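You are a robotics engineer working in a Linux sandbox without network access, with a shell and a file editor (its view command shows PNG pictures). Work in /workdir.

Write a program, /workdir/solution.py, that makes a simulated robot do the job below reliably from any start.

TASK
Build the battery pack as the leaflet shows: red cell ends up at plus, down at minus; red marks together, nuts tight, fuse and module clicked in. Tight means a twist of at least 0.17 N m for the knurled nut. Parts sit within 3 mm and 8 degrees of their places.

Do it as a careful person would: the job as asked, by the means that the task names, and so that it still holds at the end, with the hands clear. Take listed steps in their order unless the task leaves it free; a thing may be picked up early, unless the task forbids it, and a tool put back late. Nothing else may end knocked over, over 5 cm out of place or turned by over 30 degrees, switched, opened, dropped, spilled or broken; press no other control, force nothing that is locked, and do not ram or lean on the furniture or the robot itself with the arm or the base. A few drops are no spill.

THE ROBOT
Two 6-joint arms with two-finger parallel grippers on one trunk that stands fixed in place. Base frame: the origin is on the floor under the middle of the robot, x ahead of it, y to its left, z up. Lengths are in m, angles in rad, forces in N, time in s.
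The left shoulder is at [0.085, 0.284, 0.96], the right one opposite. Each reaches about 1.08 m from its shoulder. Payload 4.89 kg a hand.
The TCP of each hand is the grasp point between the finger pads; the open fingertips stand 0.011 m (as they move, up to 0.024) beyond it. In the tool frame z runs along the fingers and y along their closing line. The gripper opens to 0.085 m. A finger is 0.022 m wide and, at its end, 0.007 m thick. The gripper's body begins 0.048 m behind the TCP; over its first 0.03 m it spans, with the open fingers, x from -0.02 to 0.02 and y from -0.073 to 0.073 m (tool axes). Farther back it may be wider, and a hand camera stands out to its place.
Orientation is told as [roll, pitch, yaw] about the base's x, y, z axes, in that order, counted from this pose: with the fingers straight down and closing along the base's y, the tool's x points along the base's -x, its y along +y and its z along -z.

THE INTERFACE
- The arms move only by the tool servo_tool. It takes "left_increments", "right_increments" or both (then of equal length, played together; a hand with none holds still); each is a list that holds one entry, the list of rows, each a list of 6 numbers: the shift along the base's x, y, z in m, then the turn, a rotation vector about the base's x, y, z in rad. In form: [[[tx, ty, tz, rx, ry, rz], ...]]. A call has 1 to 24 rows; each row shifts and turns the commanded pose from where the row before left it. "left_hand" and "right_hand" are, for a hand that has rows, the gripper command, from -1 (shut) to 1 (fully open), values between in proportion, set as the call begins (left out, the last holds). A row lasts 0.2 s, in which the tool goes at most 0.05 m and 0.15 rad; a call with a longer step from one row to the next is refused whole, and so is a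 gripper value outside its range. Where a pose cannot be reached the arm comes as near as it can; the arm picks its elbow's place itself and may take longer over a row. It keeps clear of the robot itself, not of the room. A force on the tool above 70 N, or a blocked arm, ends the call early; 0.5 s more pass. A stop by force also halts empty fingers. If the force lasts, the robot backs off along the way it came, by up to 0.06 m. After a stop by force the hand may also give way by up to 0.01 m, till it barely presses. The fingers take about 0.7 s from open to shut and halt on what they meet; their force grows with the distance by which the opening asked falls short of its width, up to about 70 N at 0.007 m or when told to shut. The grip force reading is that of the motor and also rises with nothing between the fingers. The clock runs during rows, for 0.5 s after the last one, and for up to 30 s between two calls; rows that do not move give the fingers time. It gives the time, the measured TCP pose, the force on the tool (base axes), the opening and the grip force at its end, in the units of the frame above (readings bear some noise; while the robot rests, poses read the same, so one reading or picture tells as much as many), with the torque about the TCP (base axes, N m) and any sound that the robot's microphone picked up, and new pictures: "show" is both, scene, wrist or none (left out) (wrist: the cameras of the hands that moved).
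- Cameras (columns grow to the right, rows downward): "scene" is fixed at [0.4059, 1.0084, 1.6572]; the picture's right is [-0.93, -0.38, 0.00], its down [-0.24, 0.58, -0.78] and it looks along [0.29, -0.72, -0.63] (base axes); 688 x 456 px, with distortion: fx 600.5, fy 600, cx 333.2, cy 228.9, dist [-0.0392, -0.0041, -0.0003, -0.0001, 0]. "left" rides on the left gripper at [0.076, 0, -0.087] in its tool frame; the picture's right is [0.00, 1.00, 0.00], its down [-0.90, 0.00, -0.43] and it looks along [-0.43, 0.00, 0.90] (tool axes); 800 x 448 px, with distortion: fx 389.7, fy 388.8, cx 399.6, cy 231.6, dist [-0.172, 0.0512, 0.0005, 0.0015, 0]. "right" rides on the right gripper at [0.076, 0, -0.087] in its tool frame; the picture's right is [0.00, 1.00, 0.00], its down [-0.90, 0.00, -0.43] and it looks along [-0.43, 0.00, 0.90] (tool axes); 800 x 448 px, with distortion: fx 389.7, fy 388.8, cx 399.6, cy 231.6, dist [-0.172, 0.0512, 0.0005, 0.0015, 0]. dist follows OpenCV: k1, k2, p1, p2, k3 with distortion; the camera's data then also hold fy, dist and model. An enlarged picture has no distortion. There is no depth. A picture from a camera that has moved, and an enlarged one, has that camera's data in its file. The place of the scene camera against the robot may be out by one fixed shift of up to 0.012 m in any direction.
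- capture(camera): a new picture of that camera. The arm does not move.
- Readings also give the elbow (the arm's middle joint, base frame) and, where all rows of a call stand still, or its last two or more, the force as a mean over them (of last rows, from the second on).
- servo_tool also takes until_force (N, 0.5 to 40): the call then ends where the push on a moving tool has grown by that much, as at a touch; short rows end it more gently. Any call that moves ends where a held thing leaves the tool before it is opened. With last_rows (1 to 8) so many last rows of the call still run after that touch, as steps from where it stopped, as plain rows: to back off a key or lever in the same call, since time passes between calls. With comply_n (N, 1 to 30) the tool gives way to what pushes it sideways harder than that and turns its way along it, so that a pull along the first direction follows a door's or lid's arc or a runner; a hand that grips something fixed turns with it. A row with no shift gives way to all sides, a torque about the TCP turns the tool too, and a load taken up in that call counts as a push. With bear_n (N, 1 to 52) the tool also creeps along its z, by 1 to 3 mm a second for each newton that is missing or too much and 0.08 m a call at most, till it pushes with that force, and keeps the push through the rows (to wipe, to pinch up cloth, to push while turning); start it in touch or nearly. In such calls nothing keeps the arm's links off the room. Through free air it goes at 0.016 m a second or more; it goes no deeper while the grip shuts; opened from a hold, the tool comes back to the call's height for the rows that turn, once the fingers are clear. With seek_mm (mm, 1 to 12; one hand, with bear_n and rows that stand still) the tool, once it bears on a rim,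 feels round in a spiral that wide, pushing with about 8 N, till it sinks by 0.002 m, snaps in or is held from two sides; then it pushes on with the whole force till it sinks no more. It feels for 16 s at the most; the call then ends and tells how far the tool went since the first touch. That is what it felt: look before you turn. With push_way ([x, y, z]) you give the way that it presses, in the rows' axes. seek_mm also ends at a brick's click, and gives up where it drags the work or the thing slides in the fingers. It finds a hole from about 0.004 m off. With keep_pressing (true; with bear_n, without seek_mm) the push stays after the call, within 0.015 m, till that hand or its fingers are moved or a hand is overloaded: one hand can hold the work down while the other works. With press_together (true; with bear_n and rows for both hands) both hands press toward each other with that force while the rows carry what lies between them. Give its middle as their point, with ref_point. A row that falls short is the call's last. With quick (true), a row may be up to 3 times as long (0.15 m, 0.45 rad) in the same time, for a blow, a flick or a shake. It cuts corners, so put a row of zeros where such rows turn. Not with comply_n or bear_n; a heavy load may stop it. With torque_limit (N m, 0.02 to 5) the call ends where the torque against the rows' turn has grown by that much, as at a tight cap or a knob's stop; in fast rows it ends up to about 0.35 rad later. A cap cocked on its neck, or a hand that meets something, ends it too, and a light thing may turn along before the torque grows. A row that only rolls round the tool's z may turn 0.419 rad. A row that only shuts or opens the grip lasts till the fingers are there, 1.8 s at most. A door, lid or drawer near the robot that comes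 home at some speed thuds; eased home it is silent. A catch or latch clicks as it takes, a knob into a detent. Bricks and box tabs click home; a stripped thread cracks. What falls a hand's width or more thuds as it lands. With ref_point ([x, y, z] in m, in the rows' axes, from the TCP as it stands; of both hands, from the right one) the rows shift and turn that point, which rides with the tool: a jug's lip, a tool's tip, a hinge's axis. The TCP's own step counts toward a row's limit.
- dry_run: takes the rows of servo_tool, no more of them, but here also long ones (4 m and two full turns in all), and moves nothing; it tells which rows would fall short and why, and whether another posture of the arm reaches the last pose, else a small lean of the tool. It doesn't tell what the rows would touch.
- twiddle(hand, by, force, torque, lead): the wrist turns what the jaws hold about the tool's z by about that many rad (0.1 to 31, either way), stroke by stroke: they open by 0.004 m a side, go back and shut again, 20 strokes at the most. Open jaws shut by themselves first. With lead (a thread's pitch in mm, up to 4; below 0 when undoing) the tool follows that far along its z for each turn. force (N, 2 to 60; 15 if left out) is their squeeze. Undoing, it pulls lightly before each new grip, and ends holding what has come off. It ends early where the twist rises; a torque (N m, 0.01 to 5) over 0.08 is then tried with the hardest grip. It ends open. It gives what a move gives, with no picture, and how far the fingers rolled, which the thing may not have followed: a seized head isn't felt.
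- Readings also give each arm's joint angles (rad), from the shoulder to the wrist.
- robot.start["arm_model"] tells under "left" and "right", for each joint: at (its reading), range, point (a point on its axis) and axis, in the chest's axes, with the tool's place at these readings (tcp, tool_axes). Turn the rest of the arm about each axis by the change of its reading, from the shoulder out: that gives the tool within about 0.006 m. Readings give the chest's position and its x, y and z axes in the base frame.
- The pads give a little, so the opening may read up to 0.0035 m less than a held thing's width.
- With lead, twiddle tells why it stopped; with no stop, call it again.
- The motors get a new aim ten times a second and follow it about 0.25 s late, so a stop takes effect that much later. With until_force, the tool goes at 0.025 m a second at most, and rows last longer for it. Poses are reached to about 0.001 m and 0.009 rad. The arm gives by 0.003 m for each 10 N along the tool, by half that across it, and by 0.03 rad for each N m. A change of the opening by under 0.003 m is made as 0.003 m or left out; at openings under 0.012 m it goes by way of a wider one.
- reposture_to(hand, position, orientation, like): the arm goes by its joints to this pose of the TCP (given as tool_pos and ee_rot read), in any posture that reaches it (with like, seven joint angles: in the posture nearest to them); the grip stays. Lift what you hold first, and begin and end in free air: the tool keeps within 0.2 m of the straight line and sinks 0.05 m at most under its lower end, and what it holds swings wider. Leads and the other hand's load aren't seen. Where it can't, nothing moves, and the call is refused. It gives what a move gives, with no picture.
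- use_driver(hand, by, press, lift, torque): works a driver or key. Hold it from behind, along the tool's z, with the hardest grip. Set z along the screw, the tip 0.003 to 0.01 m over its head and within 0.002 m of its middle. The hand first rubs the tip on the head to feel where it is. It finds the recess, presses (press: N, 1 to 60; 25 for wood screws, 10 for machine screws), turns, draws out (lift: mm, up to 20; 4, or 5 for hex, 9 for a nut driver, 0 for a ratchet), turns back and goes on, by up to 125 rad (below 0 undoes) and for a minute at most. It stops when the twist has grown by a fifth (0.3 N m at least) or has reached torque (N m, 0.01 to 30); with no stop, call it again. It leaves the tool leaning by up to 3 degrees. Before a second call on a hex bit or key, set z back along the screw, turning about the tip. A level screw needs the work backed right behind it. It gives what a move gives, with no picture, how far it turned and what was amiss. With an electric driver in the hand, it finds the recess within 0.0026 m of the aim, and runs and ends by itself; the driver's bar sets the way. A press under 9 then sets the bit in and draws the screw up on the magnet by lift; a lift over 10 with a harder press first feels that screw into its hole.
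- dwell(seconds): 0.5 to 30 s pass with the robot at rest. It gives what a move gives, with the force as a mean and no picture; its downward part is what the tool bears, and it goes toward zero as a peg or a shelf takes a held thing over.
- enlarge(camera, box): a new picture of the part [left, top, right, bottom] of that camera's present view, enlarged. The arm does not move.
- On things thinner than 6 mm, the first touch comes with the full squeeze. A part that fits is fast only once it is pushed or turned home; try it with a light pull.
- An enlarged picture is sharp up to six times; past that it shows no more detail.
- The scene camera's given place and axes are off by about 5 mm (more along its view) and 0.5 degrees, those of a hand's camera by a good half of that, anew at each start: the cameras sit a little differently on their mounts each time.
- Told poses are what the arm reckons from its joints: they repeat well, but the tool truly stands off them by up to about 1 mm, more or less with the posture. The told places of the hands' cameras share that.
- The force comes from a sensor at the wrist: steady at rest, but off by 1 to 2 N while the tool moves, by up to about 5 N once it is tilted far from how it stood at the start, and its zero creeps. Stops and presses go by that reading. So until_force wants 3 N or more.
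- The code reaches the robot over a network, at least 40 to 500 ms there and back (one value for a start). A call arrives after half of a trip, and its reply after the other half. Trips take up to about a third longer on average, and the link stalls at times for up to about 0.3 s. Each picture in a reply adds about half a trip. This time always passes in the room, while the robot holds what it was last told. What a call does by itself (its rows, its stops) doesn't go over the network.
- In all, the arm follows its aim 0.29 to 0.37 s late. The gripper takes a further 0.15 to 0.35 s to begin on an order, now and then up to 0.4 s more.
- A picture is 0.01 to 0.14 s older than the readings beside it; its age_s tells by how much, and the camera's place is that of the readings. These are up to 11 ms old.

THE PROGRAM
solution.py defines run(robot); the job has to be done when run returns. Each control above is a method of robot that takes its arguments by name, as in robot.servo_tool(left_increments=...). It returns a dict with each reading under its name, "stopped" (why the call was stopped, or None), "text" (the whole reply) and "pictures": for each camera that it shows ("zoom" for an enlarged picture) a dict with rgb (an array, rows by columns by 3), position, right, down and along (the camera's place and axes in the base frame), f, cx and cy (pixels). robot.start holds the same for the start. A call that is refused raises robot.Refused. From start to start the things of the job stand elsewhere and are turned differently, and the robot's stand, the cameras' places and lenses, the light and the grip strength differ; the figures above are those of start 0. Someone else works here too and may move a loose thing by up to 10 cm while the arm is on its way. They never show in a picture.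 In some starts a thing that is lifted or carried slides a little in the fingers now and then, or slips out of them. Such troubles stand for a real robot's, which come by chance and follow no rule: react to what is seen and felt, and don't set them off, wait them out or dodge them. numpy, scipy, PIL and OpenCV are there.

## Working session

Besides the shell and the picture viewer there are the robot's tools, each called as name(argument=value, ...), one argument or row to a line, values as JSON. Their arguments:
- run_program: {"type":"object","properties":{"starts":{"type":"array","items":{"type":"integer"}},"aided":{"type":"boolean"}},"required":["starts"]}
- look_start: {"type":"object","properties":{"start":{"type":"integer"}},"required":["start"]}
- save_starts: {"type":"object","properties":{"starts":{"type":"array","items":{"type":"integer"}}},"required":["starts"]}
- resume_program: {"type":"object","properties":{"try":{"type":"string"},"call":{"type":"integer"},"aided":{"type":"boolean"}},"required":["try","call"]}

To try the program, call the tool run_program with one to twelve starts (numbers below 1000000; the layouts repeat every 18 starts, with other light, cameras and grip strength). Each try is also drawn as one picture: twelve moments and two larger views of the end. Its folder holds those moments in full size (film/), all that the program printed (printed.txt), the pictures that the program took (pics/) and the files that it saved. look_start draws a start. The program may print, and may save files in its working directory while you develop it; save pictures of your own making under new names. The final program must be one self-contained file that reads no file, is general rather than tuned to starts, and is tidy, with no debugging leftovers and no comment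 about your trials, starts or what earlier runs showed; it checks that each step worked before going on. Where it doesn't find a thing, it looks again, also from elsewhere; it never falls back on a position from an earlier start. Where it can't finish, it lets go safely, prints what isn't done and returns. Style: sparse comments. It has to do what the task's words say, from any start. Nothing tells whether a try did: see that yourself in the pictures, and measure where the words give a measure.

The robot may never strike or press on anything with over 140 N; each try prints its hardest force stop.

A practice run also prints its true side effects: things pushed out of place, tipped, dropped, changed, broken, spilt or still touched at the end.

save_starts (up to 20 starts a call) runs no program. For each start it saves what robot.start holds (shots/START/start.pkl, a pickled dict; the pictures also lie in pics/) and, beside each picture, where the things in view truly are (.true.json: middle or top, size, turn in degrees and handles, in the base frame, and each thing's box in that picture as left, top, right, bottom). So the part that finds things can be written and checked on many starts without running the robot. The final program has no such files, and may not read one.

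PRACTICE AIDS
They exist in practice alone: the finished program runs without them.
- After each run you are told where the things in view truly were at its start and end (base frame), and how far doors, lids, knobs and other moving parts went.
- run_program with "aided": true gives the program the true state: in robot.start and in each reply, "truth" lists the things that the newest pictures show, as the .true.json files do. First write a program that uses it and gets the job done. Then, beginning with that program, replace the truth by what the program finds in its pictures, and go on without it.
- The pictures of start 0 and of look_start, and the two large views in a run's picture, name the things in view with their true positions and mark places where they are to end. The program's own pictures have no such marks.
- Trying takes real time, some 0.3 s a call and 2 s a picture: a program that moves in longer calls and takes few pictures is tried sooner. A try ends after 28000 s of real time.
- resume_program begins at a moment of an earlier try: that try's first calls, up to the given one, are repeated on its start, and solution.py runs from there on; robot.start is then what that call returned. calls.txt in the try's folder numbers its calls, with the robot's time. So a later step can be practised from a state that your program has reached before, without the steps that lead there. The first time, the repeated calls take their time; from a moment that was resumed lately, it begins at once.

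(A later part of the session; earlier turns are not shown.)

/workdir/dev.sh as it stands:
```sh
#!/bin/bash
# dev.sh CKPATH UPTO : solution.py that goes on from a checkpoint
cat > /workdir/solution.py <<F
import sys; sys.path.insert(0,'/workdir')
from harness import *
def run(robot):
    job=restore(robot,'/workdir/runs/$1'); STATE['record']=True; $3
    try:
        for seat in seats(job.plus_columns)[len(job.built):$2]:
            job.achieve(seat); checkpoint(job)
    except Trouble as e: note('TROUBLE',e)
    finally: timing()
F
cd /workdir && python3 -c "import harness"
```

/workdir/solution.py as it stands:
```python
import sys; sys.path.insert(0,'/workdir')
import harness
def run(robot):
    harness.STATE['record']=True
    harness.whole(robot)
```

```bash
cd /workdir && awk -F'[][ ]' '$2>=985 && $2<=1120' runs/057_start215/notes.txt | cut -c1-260; sed -n 1045,1060p runs/057_start215/trace.txt >/dev/null; grep -n "^\[10[3-6]" runs/057_start215/trace.txt | cut -c1-200 | head -40
```

```text
[985 2091s] press touch [ 0.  -0.3  1.4  5.   5.  -2. ] [1.7 0.7 1.7]
[986 2094s] SOUND {'heard': 'snap'}
[986 2094s]   bear 50 [  0.8   0.2  -2.3   3.  -12.    0. ] [-0.1 -0.8 50.1] snap 
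[987 2097s]   bear 4 [-0.6 -0.2  0.7 -5.  23.   0. ] [0.5 0.2 4.2] None 
[987 2097s] pressed [ 0.8 -0.1 -0.9  8.  -7.  -2. ]
[988 2099s] CHECKPOINT fuse
[988 2099s] plan module 0.6864,-0.1040,0.7561/90/109 18.04 ((right 90 48 0.00) (right 90 58 0.00)) 0.7490,-0.4003,0.7562/90/60
[990 2104s] confirm module 0.82 [-0.3  0.2 -0.  -2.7 -0.2  1. ]
[993 2110s] closed 43.90 43.1 [0.8 0.7 0.2]
[995 2114s] SOUND {'heard': 'thud'}
[995 2114s] FOLLOW 11 [  0.1  -2.8 -57.1  -1.7  -3.   -9.5] [-15.2  59.3 146.8 205.8 156.6  36.1] [-15.5  66.3 151.8 218.1 156.7  36.7] [ 0.2  1.  -0.2] right joints allow a turn about the tool's z of: [2.618, -3.316] | heard: thud
[995 2114s] TROUBLE putting in the module the right arm was stopped: stopped in row 10 (right hand): the held thing left the tool; the commanded pose is now the measured one
[1025 2163s] on pack module 0 False
[1025 2163s] survey ()
[1054 2216s] on pack module 0 False
[1054 2216s] survey ()
[1054 2216s] TROUBLE putting in the module no module was found
[1083 2267s] on pack module 0 False
[1083 2267s] survey ()
[1112 2318s] on pack module 0 False
[1112 2318s] survey ()
[1112 2318s] TROUBLE putting in the module no module was found
70:[103 251s] left follow<line<hand_over<bring<attempt<persist<achieve<run {'left_hand': -0.12941176470588234} p=[741.5  73.5 949. ] F=[-3.2  0.   0.5] w=37.3 None
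71:[104 254s] left feel<hand_over<bring<attempt<persist<achieve<run {'until_force': 4.0} p=[741.3  31.9 906. ] F=[-3.9  1.1  1.4] w=37.3 None
72:[105 256s] left set_opening<close_on<hand_over<bring<attempt<persist<achieve {'left_hand': -0.6941176470588235} p=[741.3  31.9 906. ] F=[-3.6  0.9  1. ] w=21.2 None
73:[106 258s] right set_opening<hand_over<bring<attempt<persist<achieve<run {'right_hand': -0.12941176470588234} p=[740.8  -9.  920. ] F=[ 1.7  1.9 -2. ] w=36.7 None
794:[1031 2174s] left follow<travel<go<look_from<survey<attempt<persist<achieve<ru {'left_hand': 1.0} p=[619.8  89.5 998. ] F=[-0.7  1.3  0.4] w=85.1 None
795:[1033 2176s] left follow<travel<go<look_from<survey<attempt<persist<achieve<ru {'left_hand': 1.0} p=[729.4  89.8 998.3] F=[-0.5  0.6  0.1] w=85.1 None
796:[1035 2178s] left follow<travel<go<look_from<survey<attempt<persist<achieve<ru {'left_hand': 1.0} p=[729.3 -90.3 998.6] F=[-0.7  0.9  0.3] w=85.1 None
797:[1037 2180s] left follow<travel<go<look_from<survey<attempt<persist<achieve<ru {'left_hand': 1.0} p=[619.7 -90.5 998.2] F=[-0.5  0.7  0.1] w=85.1 None
798:[1039 2184s] left follow<travel<park<look_from<survey<attempt<persist<achieve< {'left_hand': 1.0} p=[ 480.1  460.3 1030.1] F=[-0.6  0.5  0.3] w=85.1 None
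799:[1040 2187s] right follow<travel<go<look_from<survey<attempt<persist<achieve<ru {'right_hand': 1.0} p=[ 620.4 -270.9  997.8] F=[ 0.6  0.6 -0.2] w=85.1 None
800:[1042 2189s] right follow<travel<go<look_from<survey<attempt<persist<achieve<ru {'right_hand': 1.0} p=[ 730.6 -271.3  997.5] F=[ 0.2  0.7 -0.3] w=84.8 None
801:[1044 2191s] right follow<travel<go<look_from<survey<attempt<persist<achieve<ru {'right_hand': 1.0} p=[ 730.6 -451.1  998.2] F=[ 0.7  1.  -0.1] w=85.1 None
802:[1046 2192s] right follow<travel<go<look_from<survey<attempt<persist<achieve<ru {'right_hand': 1.0} p=[ 620.2 -451.4  997.8] F=[ 1.3  0.6 -0.6] w=85.1 None
803:[1048 2203s] right follow<travel<go<close_ups<find_on_pack<survey<attempt<persi {'right_hand': 1.0} p=[765.5 -79.8 922.1] F=[ 0.5  0.8 -0.3] w=85.1 None
804:[1050 2207s] right follow<travel<go<close_ups<find_on_pack<survey<attempt<persi {'right_hand': 1.0} p=[787.5 -93.9 921.5] F=[0.3 0.9 0. ] w=85.1 None
805:[1052 2213s] right follow<travel<go<close_ups<find_on_pack<survey<attempt<persi {'right_hand': 1.0} p=[788.8 -75.3 921.5] F=[0.7 0.3 0.1] w=85.1 None
806:[1053 2216s] right follow<travel<go<close_ups<find_on_pack<survey<attempt<persi {'right_hand': 1.0} p=[788.3 -69.6 921.4] F=[ 0.4  0.8 -0.5] w=85.1 None
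807:[1055 2220s] right follow<travel<park<look_from<survey<attempt<persist<achieve< {'right_hand': 1.0} p=[ 480.9 -461.  1030. ] F=[ 1.5  0.8 -0.5] w=85.1 None
808:[1056 2223s] left follow<travel<go<look_from<survey<attempt<persist<achieve<ru {'left_hand': 1.0} p=[759.3 319.2 998.6] F=[-0.2  0.9  0.6] w=85.1 None
809:[1058 2225s] left follow<travel<go<look_from<survey<attempt<persist<achieve<ru {'left_hand': 1.0} p=[649.3 319.9 998. ] F=[-0.6  0.2 -0.9] w=85.1 None
810:[1060 2227s] left follow<travel<go<look_from<survey<attempt<persist<achieve<ru {'left_hand': 1.0} p=[648.9 140.5 998.4] F=[ 0.3  1.1 -0.2] w=85.1 None
811:[1062 2229s] left follow<travel<go<look_from<survey<attempt<persist<achieve<ru {'left_hand': 1.0} p=[759.1 139.8 998.3] F=[-1.4  0.5  0.5] w=85.1 None
812:[1064 2231s] left follow<travel<go<look_from<survey<attempt<persist<achieve<ru {'left_hand': 1.0} p=[758.7 -40.5 997.8] F=[-0.6  0.4  0. ] w=85.1 None
813:[1066 2233s] left follow<travel<go<look_from<survey<attempt<persist<achieve<ru {'left_hand': 1.0} p=[650.  -39.7 998.4] F=[-0.3  0.8 -0.1] w=85.1 None
814:[1068 2237s] left follow<travel<park<look_from<survey<attempt<persist<achieve< {'left_hand': 1.0} p=[ 480.   459.9 1030.4] F=[-1.4  0.3  0.2] w=85.1 None
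815:[1069 2240s] right follow<travel<go<look_from<survey<attempt<persist<achieve<ru {'right_hand': 1.0} p=[ 650.  -220.8  998.1] F=[0.3 0.  0. ] w=85.1 None
```

```bash
cd /workdir && ./dev.sh 057_start215/ck988.pkl 99 "job.loose=[]; job.surveyed=False"
```

```text
(no output)
```

resume_program(
  try="057_start215",
  call=1054,
)

```text
start 215: the program ran to its end; ended at 2368 s after 81 calls; force stops 0; side effects: none; picture: runs/058_start215/film.png
truly, at the start (base frame, m): battery cell middle [0.657, 0.288, 0.785], turned -55.0 degrees; battery cell middle [0.65, 0.185, 0.785], turned -90.0 degrees; battery cell middle [0.623, 0.074, 0.785], turned -111.0 degrees; battery cell middle [0.648, 0.032, 0.785], turned 0.0 degrees; battery cell middle [0.704, 0.282, 0.785], turned -15.0 degrees; battery cell middle [0.723, 0.16, 0.785], turned 95.0 degrees; battery cell middle [0.729, 0.112, 0.785], turned -45.0 degrees; battery cell middle [0.734, 0.035, 0.785], turned 123.0 degrees; nylon sleeve middle [0.61, 0.203, 0.763], turned 140.0 degrees; side guard middle [0.861, -0.245, 0.788], turned -90.0 degrees; nylon sleeve middle [0.826, 0.059, 0.763], turned -125.0 degrees; side guard middle [0.861, -0.375, 0.788], turned -90.0 degrees; cell spacer middle [0.784, -0.354, 0.767], turned 86.0 degrees; contact plate middle [0.668, -0.31, 0.768], turned -90.0 degrees; knurled nut middle [0.797, 0.311, 0.751], turned 171.0 degrees; knurled nut middle [0.608, 0.268, 0.756], turned 165.0 degrees
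truly, at the end (base frame, m): battery cell middle [0.758, -0.119, 0.789], turned -24.0 degrees; nylon sleeve middle [0.781, -0.012, 0.791], turned 154.0 degrees; side guard middle [0.739, -0.081, 0.789], turned -90.0 degrees; nylon sleeve middle [0.78, -0.149, 0.791], turned -81.0 degrees; cell spacer middle [0.779, -0.08, 0.814], turned -90.0 degrees; contact plate middle [0.779, -0.08, 0.834], turned -90.0 degrees; knurled nut middle [0.779, -0.148, 0.835], turned -1.0 degrees; knurled nut middle [0.78, -0.012, 0.835], turned 63.0 degrees; blade fuse middle [0.779, -0.059, 0.848], turned 90.0 degrees; balance module middle [0.78, -0.099, 0.854], turned -90.0 degrees; cell holder middle [0.78, -0.08, 0.793], turned -90.0 degrees; battery project board middle [0.795, -0.08, 0.753], turned -90.0 degrees; wing project board middle [0.787, -0.1, 0.624], turned -90.0 degrees; battery leaflet middle [1.111, -0.066, 0.873], turned -92.0 degrees; quad project board middle [0.787, -0.1, 0.508], turned -90.0 degrees
While putting in the module: the module did not stay where it was put.
```

```bash
cd /workdir; cut -c1-240 runs/058_start215/notes.txt
```

```text
[1010 2246s] tumbled module ((0.82 0.7353,-0.3147,0.7666/89/95))
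[1010 2246s] survey ((module 0.7353,-0.3147,0.7666/89/95))
[1010 2246s] plan module 0.7353,-0.3147,0.7670/89/95 22.80 ((right 135 58 0.00) (right 135 58 0.00)) 0.7490,-0.4003,0.7562/90/60
[1012 2263s] confirm module 0.83 [ -1.    0.8   0.   -2.6   3.7 -50.7]
[1015 2271s] closed 43.90 42.9 [ 1.7  1.2 -0.4]
[1018 2278s]   regard 0.59 [ 0.5 -0.4  0.3  1.6  0.7 -0.7]
[1020 2283s] set down [ 0.   0.4  0.7 -1.4  2.5 -1.3]
[1023 2286s] confirm module 0.27 [-0.1  0.5 -0.1 -6.   1.   0.4]
[1023 2286s] TROUBLE putting in the module the module did not stay where it was put
[1047 2319s] survey ((module 0.7495,-0.4007,0.7555/90/60))
[1047 2319s] plan module 0.7495,-0.4007,0.7562/90/60 1.49 ((right 30 48 0.00) (right 30 40 4.90)) False
[1049 2325s] confirm module 0.95 [ 0.   1.  -0.   0.8 -0.5 -4.5]
[1052 2332s] closed 34.00 43.1 [-0.6  0.1  0.6]
[1055 2339s]   regard 0.87 [ 0.  -0.4  0.2 -1.1  0.7  0.8]
[1055 2339s] pack 0.93 [-1.1 -0.1 -0.1  0.1 -0.  -1.6]
[1060 2347s]   regard 0.81 [-0.5  0.   0.  -1.1 -2.2  0.5]
[1060 2347s] pack 0.95 [-0.8 -0.3 -0.2  0.1 -0.  -1.9]
[1062 2352s] side view 0.8122,0.0308,0.9695/155/-105 -5.25
[1063 2357s] pack 0.96 [-0.7 -0.8 -0.1  0.  -0.  -2.8]
[1063 2357s]   aside 0.96 [ 0.3 -0.   0.2  0.   4.8  0. ]
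[1063 2357s] aligned [-0.1  0.   0.1 -1.2 -0.1 -4. ]
[1064 2358s] sunk 7.50 [-0.  -0.   9.2  1.2 -1.9  4. ] [-1.2  0.8  2.9] [-1.2 -1.9 -0.5]
[1065 2362s] SOUND {'heard': 'snap'}
[1065 2362s]   bear 50 [ -0.3   0.5 -13.3   5.7 -86.7  -1.4] [-2.   0.9 48.7] snap 
[1066 2365s]   bear 4 [ 1.3  0.1  0.9 -1.6 48.   6.9] [ 1.2 -0.2  5.3] None 
[1066 2365s] plugged [ -0.    0.5  -5.    6.8 -85.9   0.8] snap
[1069 2368s] pack 0.90 [-0.7 -0.2 -0.1  0.1  0.  -1.1]
[1069 2368s] seated 0.76 [ 0.   0.1  0.7 -4.1 -1.1 -0.4]
[1069 2368s] CHECKPOINT 
[1069 2368s] REAL {'servo_tool': [53, 138, 269], 'capture': [27, 18, 0], 'enlarge': [1, 1, 0]} cpu 30
```

View /workdir/runs/058_start215/film.png

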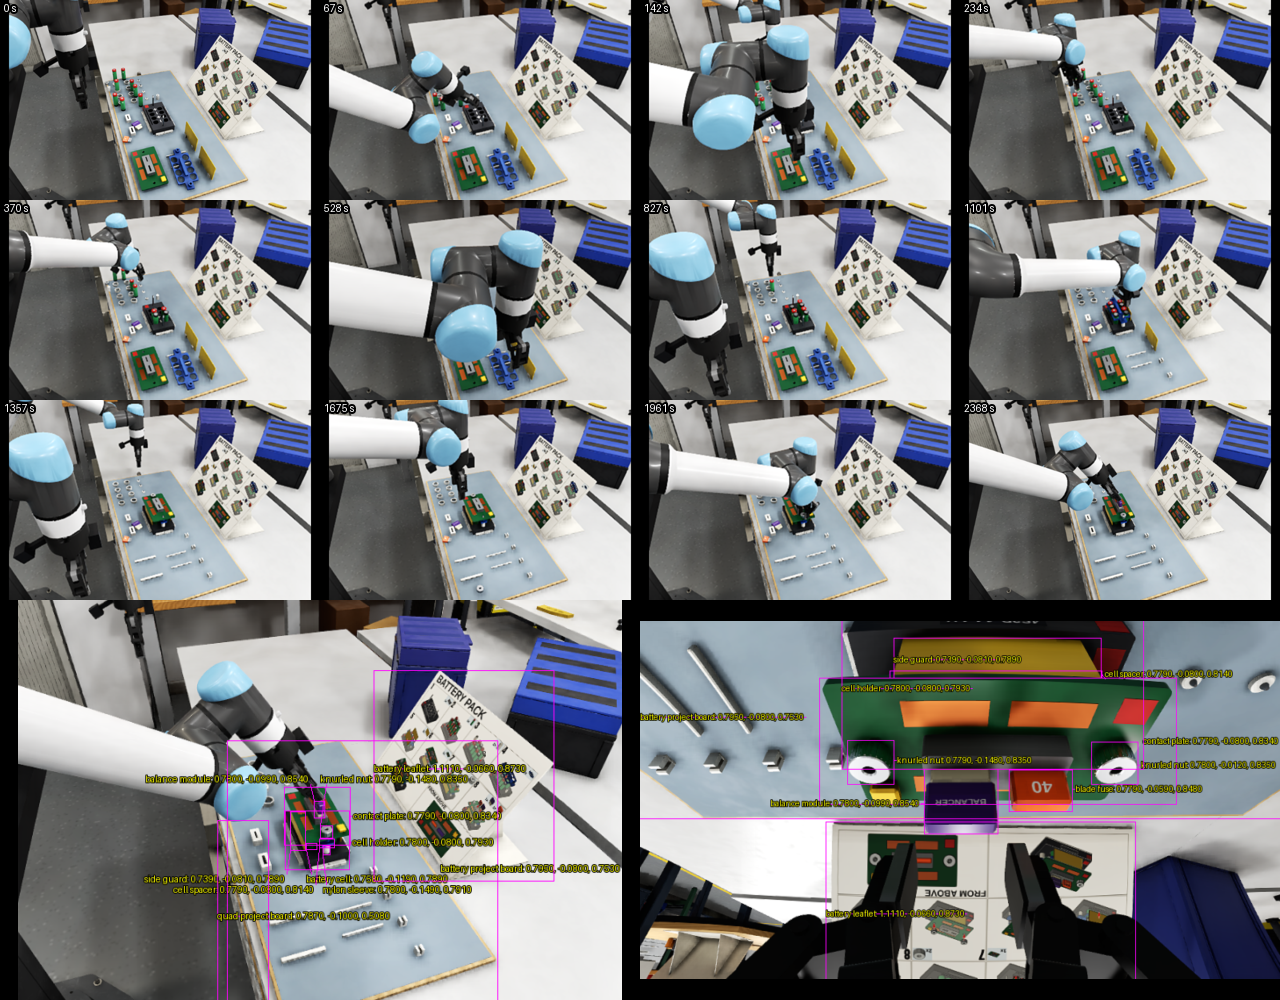

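```bash
cd /workdir && ./dev.sh 057_start215/ck988.pkl 99 "job.loose=[]; job.surveyed=False; job.fumbles=4"
```

```text
(no output)
```

resume_program(
  try="057_start215",
  call=1054,
)

```text
start 215: the program ran to its end; ended at 2384 s after 91 calls; force stops 0; side effects: none; picture: runs/059_start215/film.png
truly, at the start (base frame, m): battery cell middle [0.657, 0.288, 0.785], turned -55.0 degrees; battery cell middle [0.65, 0.185, 0.785], turned -90.0 degrees; battery cell middle [0.623, 0.074, 0.785], turned -111.0 degrees; battery cell middle [0.648, 0.032, 0.785], turned 0.0 degrees; battery cell middle [0.704, 0.282, 0.785], turned -15.0 degrees; battery cell middle [0.723, 0.16, 0.785], turned 95.0 degrees; battery cell middle [0.729, 0.112, 0.785], turned -45.0 degrees; battery cell middle [0.734, 0.035, 0.785], turned 123.0 degrees; nylon sleeve middle [0.61, 0.203, 0.763], turned 140.0 degrees; side guard middle [0.861, -0.245, 0.788], turned -90.0 degrees; nylon sleeve middle [0.826, 0.059, 0.763], turned -125.0 degrees; side guard middle [0.861, -0.375, 0.788], turned -90.0 degrees; cell spacer middle [0.784, -0.354, 0.767], turned 86.0 degrees; contact plate middle [0.668, -0.31, 0.768], turned -90.0 degrees; knurled nut middle [0.797, 0.311, 0.751], turned 171.0 degrees; knurled nut middle [0.608, 0.268, 0.756], turned 165.0 degrees
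truly, at the end (base frame, m): battery cell middle [0.758, -0.119, 0.789], turned -24.0 degrees; nylon sleeve middle [0.78, -0.012, 0.791], turned 154.0 degrees; side guard middle [0.739, -0.081, 0.789], turned -90.0 degrees; nylon sleeve middle [0.78, -0.149, 0.791], turned -81.0 degrees; cell spacer middle [0.779, -0.08, 0.814], turned -90.0 degrees; contact plate middle [0.779, -0.08, 0.834], turned -90.0 degrees; knurled nut middle [0.779, -0.148, 0.835], turned -1.0 degrees; knurled nut middle [0.78, -0.012, 0.835], turned 63.0 degrees; blade fuse middle [0.779, -0.059, 0.848], turned 90.0 degrees; balance module middle [0.78, -0.099, 0.854], turned -90.0 degrees; cell holder middle [0.78, -0.08, 0.793], turned -90.0 degrees; battery project board middle [0.795, -0.08, 0.753], turned -90.0 degrees; wing project board middle [0.787, -0.1, 0.624], turned -90.0 degrees; battery leaflet middle [1.111, -0.066, 0.873], turned -92.0 degrees; quad project board middle [0.787, -0.1, 0.508], turned -90.0 degrees
```

```bash
cd /workdir; cut -c1-240 runs/059_start215/notes.txt | head -20; for r in 215 201 214; do echo == $r; grep -n -B6 -A3 TROUBLE runs/057_start$r/notes.txt | grep -v "no module" | cut -c1-220 | head -70; done
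```

```text
[1010 2247s] tumbled module ((0.82 0.7353,-0.3148,0.7669/88/95))
[1010 2247s] survey ((module 0.7353,-0.3148,0.7669/88/95))
[1010 2247s] shove 0.7353,-0.3148,0.7669/88/95 right 0.7545,-0.3023,0.8023/180/-175 0.7326,-0.3042,0.8023/180/-175
[1015 2270s] shoved [ 0.5  0.2 -0.2  0.3 -4.  -0.3] [ 1.2  0.8 -0.3]
[1040 2302s] survey ((module 0.7119,-0.3163,0.7555/90/93))
[1040 2302s] plan module 0.7119,-0.3163,0.7562/90/93 13.11 ((right 45 38 0.00) (right 45 48 0.00)) 0.6793,-0.2002,0.7562/90/-90
[1042 2310s] confirm module 0.92 [-0.4  0.5 -0.  -0.2 -0.2 -1.7]
[1045 2317s] closed 34.00 43.1 [-1.1  0.7 -1.3]
[1049 2326s]   regard 0.69 [ -1.5   1.8  -0.6 -26.8   1.4   0.4]
[1051 2331s] set down [-0.4  0.3 -0.6  2.7 -2.6 -3.4]
[1054 2334s] confirm module 1.00 [-0.1 -0.4  0.1 -0.6 -0.  14.1]
[1054 2334s] plan module 0.6790,-0.2002,0.7563/90/-89 1.34 ((right 30 48 0.00) (right 30 40 4.90)) False
[1056 2336s] confirm module 0.94 [-0.1 -0.7  0.  -1.8 -0.6  3.8]
[1059 2344s] closed 34.00 43.0 [ 2.4  1.4 -1. ]
[1062 2351s]   regard 0.64 [ 1.5 -0.9  0.6 -0.  -1.8 -0. ]
[1062 2351s] pack 0.92 [-1.1 -0.3 -0.1  0.1  0.1 -1.4]
[1067 2359s]   regard 0.69 [ 0.2 -0.1 -0.3  0.8 -0.  -0.6]
[1067 2359s] pack 0.95 [-0.9 -0.2 -0.2  0.1  0.  -1.7]
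[1069 2364s] side view 0.8122,0.0307,0.9697/155/-105 -4.41
[1070 2368s] pack 0.95 [-0.7 -0.6 -0.1 -0.   0.  -2.7]
== 215
70-[159 365s] seated 0.77 [ 0.   0.  -0.6 -2.6  0.5  0. ]
71-[159 365s] CHECKPOINT cell at x -22, y -13
72-[159 365s] plan cell at x 22, y 13 0.7280,0.1124,0.7854/0/0 6.32 ((right 15 35 0.00) (left 90 0 0.00) (right 0 27 0.00)) False
73-[161 370s] confirm cell 0.89 [-0.3 -0.4 -0.1  1.1 -2.2  1.7]
74-[164 377s] closed 21.20 43.2 [ 0.3  0.6 -0.4]
75-[165 378s] FOLLOW 2 [ 0.3  0.2 -0.5 -0.  -0.  -0. ] [ 51.1  87.6 115.  229.3 156.6  -1. ] [ 51.2  87.8 114.9 229.2 156.6  -1.2] [ 0.1  0.9 -1.2] right joints allow a turn about the tool's z of: [2.967, -2.967]
76:[165 378s] TROUBLE putting in the cell at x 22, y 13 the right arm was stopped: stopped in row 3 (right hand): the held thing left the tool; the commanded pose is now the measured one
77-[189 414s] spot sleeve 0.62 0.8253,0.0584,0.7642/0/0
78-[189 414s] spot sleeve 0.72 0.6094,0.2027,0.7635/0/-0
79-[189 414s] spot nut 0.78 0.6075,0.2679,0.7563/1/0
--
153-[355 821s] seated 0.88 [ 0.   0.  -0.  -3.4  2.  -0.1]
154-[355 821s] CHECKPOINT cell at x 22, y 39
155-[355 821s] plan cell at x -22, y 39 0.7226,0.1599,0.7850/0/0 0.25 ((left 0 35 0.00) (left 0 27 0.00)) False
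156-[357 825s] confirm cell 0.73 [ 0.2 -0.2  0.  -1.   3.2  1.2]
157-[360 832s] closed 21.20 42.9 [-1.  -0.2 -0.1]
158-[361 834s] FOLLOW 2 [ 0.4  0.   0.4  0.  -0.  -0. ] [ 18.5  66.8 144.3 211.2 156.9  -8.2] [ 18.4  66.8 144.3 211.1 156.9  -8.2] [-0.3  0.5 -0.4] left joints allow a turn about the tool's z of: [2.967, -3.142]
159:[361 834s] TROUBLE putting in the cell at x -22, y 39 the left arm was stopped: stopped in row 3 (left hand): the held thing left the tool; the commanded pose is now the measured one
160-[384 863s] spot sleeve 0.60 0.8254,0.0582,0.7632/0/0
161-[384 863s] spot sleeve 0.67 0.6097,0.2026,0.7634/0/0
162-[384 863s] spot nut 0.74 0.6078,0.2676,0.7561/2/0
--
340-[715 1574s] stroke [ 0.1 -0.   0.3] [ 0.4  1.  -0.1] [-100.   80.  -10.] 10.00 22.90 16.8 0.09 None
341-[719 1583s] again [-0.2 -0.1 -0.1] [1.  1.  0.3] [-150.  140.   10.]
342-[721 1593s] stroke [-0.2  0.1 -0.1] [0.7 1.3 0. ] [-170.  100.    0.] 10.00 22.90 17.0 -0.18 None
343-[728 1605s] again [ 0.5  0.3 -0.3] [ 1.1  1.2 -0.2] [-160.  150.   10.]
344-[730 1615s] stroke [0.5 0.4 0.4] [1.  1.2 2.6] [-170.  110.   10.] 10.00 22.30 16.8 -0.14 None
345-[731 1616s] closed 22.30 42.3 [1.4 1.2 2.6]
346:[732 1620s] TROUBLE putting in the nut at y -68 the nut does not bite and is to be turned over
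347-[739 1635s] board [-0.8 -0.6  0.   0.   0.   2.6]
348-[739 1635s] pack 0.98 [-0.8 -0.6 -0.1 -0.1  0.   1.1]
349-[739 1635s] seated 0.17 [-0.   0.   3.1 -0.1  0.1  0. ]
--
370-[789 1729s]   regard 0.71 [ 1.3  0.4  0.2 26.3 -0.9 -0. ]
371-[791 1733s] set down [ 0.2  0.4  7.4 -0.7  0.2 -0.9]
372-[794 1736s] confirm nut 0.45 [-0.   0.3 -0.  -0.8 -0.3  0.8]
373-[794 1736s] plan nut at y -68 0.6792,-0.3995,0.7635/0/0 0.22 ((right 0 37 0.00) (right 0 29 0.60)) False
374-[796 1740s] confirm nut 0.49 [-3.9  0.8 -0.   0.3  0.5 -0. ]
375-[799 1746s] closed 14.00 0.1 [-0.4  4.   4.9]
376:[799 1746s] TROUBLE putting in the nut at y -68 the fingers missed the nut
377-[804 1754s] board [-0.7 -0.4  0.   0.   0.   2.9]
378-[804 1754s] pack 0.99 [-0.6 -0.4 -0.1 -0.1  0.   1.1]
379-[804 1754s] seated 0.20 [ 0.   0.   3.2 -0.2  0.3  0. ]
--
388-[811 1771s] seated 0.08 [ 0.   0.   9.1 -0.1  0.1 -0. ]
389-[833 1802s] spot nut 0.78 0.6789,-0.4004,0.7561/0/-0
390-[833 1802s] survey ((fuse 0.6287,-0.1592,0.7547/90/152) (module 0.6865,-0.1042,0.7554/90/109) (nut 0.6789,-0.4004,0.7561/0/-0))
391-[833 1802s] plan nut at y -68 0.6789,-0.4004,0.7562/0/0 0.22 ((right 0 37 0.00) (right 0 29 0.60)) False
392-[835 1808s] confirm nut 0.71 [ 0.1  0.2  0.  -0.  -2.   0.6]
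393-[838 1814s] closed 15.70 0.2 [0.9 1.5 0. ]
394:[838 1814s] TROUBLE putting in the nut at y -68 the fingers missed the nut
395-[843 1823s] board [-0.4 -0.3  0.   0.   0.   2. ]
396-[843 1823s] pack 0.99 [-0.4 -0.3 -0.  -0.1  0.   0.9]
397-[843 1823s] seated 0.17 [-0.   0.   3.1  0.   0.1  0. ]
--
479-[988 2099s] CHECKPOINT fuse
480-[988 2099s] plan module 0.6864,-0.1040,0.7561/90/109 18.04 ((right 90 48 0.00) (right 90 58 0.00)) 0.7490,-0.4003,0.7562/90/60
481-[990 2104s] confirm module 0.82 [-0.3  0.2 -0.  -2.7 -0.2  1. ]
482-[993 2110s] closed 43.90 43.1 [0.8 0.7 0.2]
483-[995 2114s] SOUND {'heard': 'thud'}
484-[995 2114s] FOLLOW 11 [  0.1  -2.8 -57.1  -1.7  -3.   -9.5] [-15.2  59.3 146.8 205.8 156.6  36.1] [-15.5  66.3 151.8 218.1 156.7  36.7] [ 0.2  1.  -0.2] right joints allow a turn about the tool's z of: [2.618, -3.316
485:[995 2114s] TROUBLE putting in the module the right arm was stopped: stopped in row 10 (right hand): the held thing left the tool; the commanded pose is now the measured one
486-[1025 2163s] on pack module 0 False
487-[1025 2163s] survey ()
488-[1054 2216s] on pack module 0 False
489-[1054 2216s] survey ()
491-[1083 2267s] on pack module 0 False
492-[1083 2267s] survey ()
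493-[1112 2318s] on pack module 0 False
494-[1112 2318s] survey ()
== 201
46-[130 324s] seated 0.82 [ 0.   0.  -0.4 -3.8  2.3  0. ]
47-[130 324s] CHECKPOINT cell at x -22, y -39
48-[130 324s] plan cell at x 22, y -13 0.6999,0.2792,0.7857/0/0 0.38 ((left 0 35 0.00) (left 0 27 0.00)) False
49-[132 329s] confirm cell 0.74 [ 0.1 -0.  -0.  -2.2  1.   0.8]
50-[135 337s] closed 21.30 73.2 [ 0.1 -0.3  0. ]
51-[136 338s] FOLLOW 2 [ 0.2  0.2 -0.3  1.   4.   0. ] [  1.   54.3 163.7 218.2 156.6   0.9] [  1.   54.4 163.5 217.7 156.7   1. ] [-0.1 -0.5 -0.5] left joints allow a turn about the tool's z of: [2.967, -2.967]
52:[136 338s] TROUBLE putting in the cell at x 22, y -13 the left arm was stopped: stopped in row 3 (left hand): the held thing left the tool; the commanded pose is now the measured one
53-[159 368s] spot sleeve 0.63 0.8664,0.3572,0.7647/0/0
54-[159 368s] spot sleeve 0.64 0.6566,0.1692,0.7638/1/0
55-[159 368s] spot nut 0.74 0.7062,0.1550,0.7565/2/0
--
219-[412 916s] pressed [ 0.1 -0.2 -0.9  2.  -5.   3.2]
220-[413 917s] CHECKPOINT guard at x -40
221-[413 917s] plan contact plate 0.7156,-0.1292,0.7586/0/-171 0.45 ((left 0 42 0.00) (left 0 34 0.00)) False
222-[416 928s] confirm plate 0.98 [ 0.1  1.   0.1 -0.8  4.4 -0.7]
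223-[419 935s] closed 28.00 72.8 [ 0.  -0.9  0.4]
224-[421 939s] FOLLOW 24 [  50.8  106.6   21.8   10.     5.7 1554.9] [ 40.8  99.1  73.8 173.  156.6  42.2] [ 26.8  96.2  73.8 169.4 156.9 183.9] [-0.4 -0.3 -0.5] left joints allow a turn about the tool's z of: [3.491, -2
225:[421 939s] TROUBLE putting in the contact plate the left arm was stopped: stopped in row 12 (left hand): the held thing left the tool; the commanded pose is now the measured one
226-[424 942s] board [ 0.4 -0.2  0.   0.   0.   2.9]
227-[424 942s] pack 0.44 [ 0.2 -0.1 -0.  -0.   0.   0.2]
228-[424 942s] seated 0.11 [ -0.   -0.    3.8  -1.  -17.8   0. ]
--
356-[688 1528s]   twist 250.00 209.74 22.50 55.5 [-0.8 -0.7 -0.1]
357-[689 1529s]   twist 280.00 206.86 22.50 55.3 [-0.9 -0.5 -0.8]
358-[690 1531s] released 10.00
359-[692 1533s] pack 0.97 [-0.8 -0.6  0.   0.  -0.  -1.4]
360-[692 1533s] seated 0.62 [ 0.  -0.   0.7 -0.1 -0.6 -0. ]
361-[692 1533s] CHECKPOINT nut at y -68
362:[692 1533s] TROUBLE putting in the fuse no fuse was found
363-[714 1562s] survey ((fuse 0.8192,-0.0459,0.7558/90/25) (module 0.6441,0.0373,0.7563/90/11))
364-[714 1562s] plan fuse 0.8192,-0.0459,0.7558/90/25 18.59 ((right 65 47 0.00) (right 65 47 0.00)) 0.7503,-0.0607,0.7555/90/-90
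365-[716 1571s] confirm fuse 0.97 [ 0.4 -0.5 -0.1  2.   1.3  1.9]
== 214
327-[621 1289s] plugged [ -1.9   0.3  -0.3 -12.  -67.8   1.2] snap
328-[624 1293s] pack 0.97 [ 0.1  0.  -0.2  0.  -0.  -0.3]
329-[624 1293s] seated 0.57 [-0.  -0.   0.3  0.3 -0.9  0.4]
330-[624 1293s] CHECKPOINT fuse
331-[624 1293s] plan module 0.8792,-0.2823,0.7565/90/112 2.60 ((right 45 48 0.00) (right 45 38 5.00)) False
332-[627 1302s] confirm module 0.00 [ 0.   0.  -0.   0.3 -0.4 -0.3]
333:[627 1302s] TROUBLE putting in the module the module is not where it was
334-[650 1334s] survey ((module 0.9481,-0.2373,0.7560/90/117))
335-[650 1334s] plan module 0.9481,-0.2373,0.7565/90/117 19.05 ((right 90 41 0.00) (right 90 48 0.00)) 0.7514,-0.2607,0.7565/90/-90
336-[652 1343s] confirm module 0.97 [-0.9  0.4  0.1  0.1 -3.4 -7.7]
--
338-[658 1356s]   regard 0.78 [-0.9 -0.1 -0.   0.7  4.7 -1. ]
339-[660 1361s] set down [ 0.2 -0.2  0.1  2.9 -2.5 -1.5]
340-[663 1364s] confirm module 0.92 [ 0.2 -0.1 -0.1 -2.   0.2  1.6]
341-[663 1364s] plan module 0.7519,-0.2609,0.7566/90/-90 1.44 ((right 30 48 0.00) (right 30 40 4.90)) False
342-[666 1372s] confirm module 0.93 [-0.6  0.4 -0.  -3.4 -0.4 -3.2]
343-[669 1378s] closed 33.90 44.4 [1.3 1.6 0. ]
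344:[670 1380s] TROUBLE putting in the module there is no free way for the right arm
345-[676 1391s] board [ 0.   0.2  0.   0.   0.  -1.3]
346-[676 1391s] pack 0.98 [ 0.1  0.2 -0.1  0.   0.  -0.2]
347-[676 1391s] seated 0.00 [-0.  -0.   1.2  0.1 -1.   0. ]
```

```bash
cd /workdir && sed -n 358,375p runs/057_start215/notes.txt | cut -c1-220; echo ...; sed -n 389,425p runs/057_start215/notes.txt | cut -c1-220; grep -E "^\[(79[3-9]|83[3-9]|87[0-9]) " runs/057_start215/trace.txt | cut -c1-220
```

```text
[746 1651s] seated 0.06 [ 0.   0.   9.2 -0.1  0.1 -0. ]
[768 1680s] spot nut 0.78 0.6798,-0.4020,0.7562/2/-0
[768 1680s] survey ((fuse 0.6285,-0.1592,0.7550/90/152) (module 0.6862,-0.1043,0.7559/90/112) (nut 0.6798,-0.4020,0.7562/178/-0))
[768 1680s] plan nut at y -68 0.6798,-0.4020,0.7566/180/0 18.83 ((right 45 37 0.00) (right 45 37 0.00)) 0.6790,-0.4002,0.7617/90/150
[770 1687s] confirm nut 0.77 [-0.9  0.4 -0.2 -1.4  0.6 -0.2]
[773 1695s] closed 22.00 42.5 [-0.8  1.2 -1.3]
[776 1701s]   regard 1.00 [-0.5  0.  -1.9 -0.3 34.8  0.1]
[778 1706s] set down [ 1.  -0.4  2.  -4.2  0.4 -1.3]
[781 1709s] confirm nut 0.75 [-0.8 -0.  -0.   3.4  5.9  0.6]
[781 1709s] plan nut at y -68 0.6792,-0.4006,0.7636/90/150 9.26 ((right 30 37 0.00) (right 30 37 0.00)) 0.6790,-0.4002,0.7562/0/0
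[783 1716s] confirm nut 0.48 [-6.7  3.6  0.1 -0.1  0.3  2. ]
[786 1722s] closed 22.00 43.1 [-1.5  0.7 -2.1]
[789 1729s]   regard 0.71 [ 1.3  0.4  0.2 26.3 -0.9 -0. ]
[791 1733s] set down [ 0.2  0.4  7.4 -0.7  0.2 -0.9]
[794 1736s] confirm nut 0.45 [-0.   0.3 -0.  -0.8 -0.3  0.8]
[794 1736s] plan nut at y -68 0.6792,-0.3995,0.7635/0/0 0.22 ((right 0 37 0.00) (right 0 29 0.60)) False
[796 1740s] confirm nut 0.49 [-3.9  0.8 -0.   0.3  0.5 -0. ]
[799 1746s] closed 14.00 0.1 [-0.4  4.   4.9]
...
[833 1802s] spot nut 0.78 0.6789,-0.4004,0.7561/0/-0
[833 1802s] survey ((fuse 0.6287,-0.1592,0.7547/90/152) (module 0.6865,-0.1042,0.7554/90/109) (nut 0.6789,-0.4004,0.7561/0/-0))
[833 1802s] plan nut at y -68 0.6789,-0.4004,0.7562/0/0 0.22 ((right 0 37 0.00) (right 0 29 0.60)) False
[835 1808s] confirm nut 0.71 [ 0.1  0.2  0.  -0.  -2.   0.6]
[838 1814s] closed 15.70 0.2 [0.9 1.5 0. ]
[838 1814s] TROUBLE putting in the nut at y -68 the fingers missed the nut
[843 1823s] board [-0.4 -0.3  0.   0.   0.   2. ]
[843 1823s] pack 0.99 [-0.4 -0.3 -0.  -0.1  0.   0.9]
[843 1823s] seated 0.17 [-0.   0.   3.1  0.   0.1  0. ]
[845 1829s] board [-0.6 -0.8  0.   0.   0.   1.6]
[845 1829s] pack 0.97 [-0.6 -0.8  0.   0.  -0.   0.8]
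[845 1829s] seated 0.13 [-0.   0.   5.6 -0.1  0.  -0. ]
[848 1838s] board [-0.7 -0.7  0.   0.   0.   0.6]
[848 1838s] pack 0.98 [-0.7 -0.7 -0.  -0.  -0.   0.3]
[848 1838s] seated 0.08 [-0.  -0.   6.4  0.1 -0.   0. ]
[850 1841s] board [-0.6 -0.6  0.   0.   0.   2.2]
[850 1841s] pack 0.98 [-0.5 -0.6 -0.  -0.1 -0.   0.7]
[850 1841s] seated 0.08 [ 0.   0.   9.6 -0.1  0.  -0. ]
[872 1871s] spot nut 0.84 0.7416,-0.4064,0.7556/2/-0
[872 1871s] survey ((fuse 0.6287,-0.1591,0.7547/90/153) (module 0.6864,-0.1040,0.7557/90/109) (nut 0.7416,-0.4064,0.7556/2/-0))
[872 1871s] plan nut at y -68 0.7416,-0.4064,0.7565/0/0 0.23 ((right 0 37 0.00) (right 0 29 0.60)) False
[874 1877s] confirm nut 0.67 [-0.2  0.6  0.   0.1 -1.2  0.4]
[877 1884s] closed 22.90 42.9 [0.8 0.8 0. ]
[881 1892s]   regard 0.80 [ 1.3  0.9  0.2 -0.3 -0.4 -0. ]
[881 1892s] pack 0.99 [-0.6 -0.7  0.   0.  -0.   0.4]
[886 1899s]   regard 0.82 [-0.  -0.  -0.1 -0.4 -0.4 -0. ]
[886 1899s] pack 0.98 [-0.8 -0.7  0.1  0.  -0.1  0.9]
[886 1899s] aligned [-0.2  0.2  0.   4.7 -2.8 -0.2]
[887 1901s] sunk 5.30 [ 0.   0.2  5.6 -5.1 -0.2  0.2] [1.  1.1 0.2] [-0.2  1.9  0. ]
[891 1914s] first stroke [ 1.3  0.9 20.5] [3.4 5.7 1.3] [ 60. 110.  20.] 22.90
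[898 1926s] again [0.4 0.1 0.3] [0.3 0.9 0. ] [-120.   40.    0.]
[899 1931s] stroke [ 0.4  1.  -0.5] [ 3.   2.5 -0.4] [-10. 120.  20.] 0.00 22.30 16.7 -0.42 None
[906 1942s] again [-0.2 -0.3 -0.5] [ 0.3  0.9 -0.4] [-120.   50.    0.]
[907 1947s] stroke [-0.3  0.9 -0.9] [ 2.3  3.4 -0.5] [-50. -30.  20.] 0.00 22.90 16.5 -0.11 None
[911 1955s] again [-0.1  0.  -0. ] [1.  0.7 0.1] [-90. 150.   0.]
[912 1959s] stroke [-0.2  0.9 -0.7] [ 3.   4.3 -0.3] [-90.  60.  20.] 0.00 22.90 16.3 -0.29 None
[917 1969s] again [-0.1  0.2 -0.4] [ 0.6  0.7 -0.4] [-80.  90.   0.]
[793 1736s] right follow<line<release<set_down<bring<attempt<persist<achieve<r {} p=[ 684.7 -409.8  821.7] F=[ 2.1  1.4 -1. ] w=37.3 None
[795 1740s] right follow<travel<go<reach_for<pick<bring<attempt<persist<achiev {'right_hand': 1.0} p=[ 679.9 -400.3  838.1] F=[ 1.   1.  -0.4] w=84.8 None
[797 1742s] right follow<line<reach_for<pick<bring<attempt<persist<achieve<run {'right_hand': -0.12941176470588234} p=[ 676.2 -399.   838.5] F=[ 1.5  0.9 -0.5] w=37.3 None
[798 1745s] right feel<reach_for<pick<bring<attempt<persist<achieve<run {'until_force': 4.0} p=[ 676.3 -400.   783.7] F=[ 1.   0.9 -0.5] w=37.3 None
[799 1746s] right set_opening<close_on<pick<bring<attempt<persist<achieve<run {'right_hand': -0.6470588235294117} p=[ 676.4 -399.2  785.9] F=[-0.4  4.   4.9] w=14.0 None
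[834 1808s] right follow<travel<go<reach_for<pick<bring<attempt<persist<achiev {'right_hand': 1.0} p=[ 679.8 -400.8  831. ] F=[0.3 0.8 0. ] w=85.1 None
[836 1810s] right follow<line<reach_for<pick<bring<attempt<persist<achieve<run {'right_hand': -0.12941176470588234} p=[ 679.7 -401.1  831. ] F=[ 0.7  1.1 -0.1] w=37.6 None
[837 1813s] right feel<reach_for<pick<bring<attempt<persist<achieve<run {'until_force': 4.0} p=[ 680.2 -401.1  776.7] F=[0.6 1.6 0.2] w=37.6 None
[838 1814s] right set_opening<close_on<pick<bring<attempt<persist<achieve<run {'right_hand': -0.6470588235294117} p=[ 680.1 -401.1  776.7] F=[0.9 1.5 0. ] w=15.7 None
[839 1816s] right set_opening<let_go<attempt<persist<achieve<run {'right_hand': -0.48941176470588243} p=[ 680.1 -401.1  776.7] F=[0.6 1.3 0.1] w=21.6 None
[871 1871s] right follow<travel<go<look_from<survey<attempt<persist<achieve<ru {'right_hand': 1.0} p=[ 650.5 -401.1  997.4] F=[ 1.3  1.  -0.7] w=85.1 None
[873 1877s] right follow<travel<go<reach_for<pick<bring<attempt<persist<achiev {'right_hand': 1.0} p=[ 742.8 -406.8  831.3] F=[0.3 0.5 0.2] w=85.1 None
[875 1879s] right follow<line<reach_for<pick<bring<attempt<persist<achieve<run {'right_hand': -0.12941176470588234} p=[ 742.8 -407.1  831.4] F=[0.7 1.  0.5] w=37.6 None
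[876 1882s] right feel<reach_for<pick<bring<attempt<persist<achieve<run {'until_force': 4.0} p=[ 742.5 -406.9  776.4] F=[ 0.9  1.1 -0.1] w=37.6 None
[877 1884s] right set_opening<close_on<pick<bring<attempt<persist<achieve<run {'right_hand': -0.6470588235294117} p=[ 742.5 -406.8  776.4] F=[0.8 0.8 0. ] w=22.9 None
[878 1885s] right follow<line<pick<bring<attempt<persist<achieve<run {} p=[ 742.2 -406.8  796.7] F=[ 1.1  0.9 -1.2] w=22.9 None
[879 1891s] right follow<travel<go<align<install<bring<attempt<persist<achieve {} p=[ 780.2 -149.1  910.1] F=[ 0.8  0.8 -0.9] w=22.9 None
```

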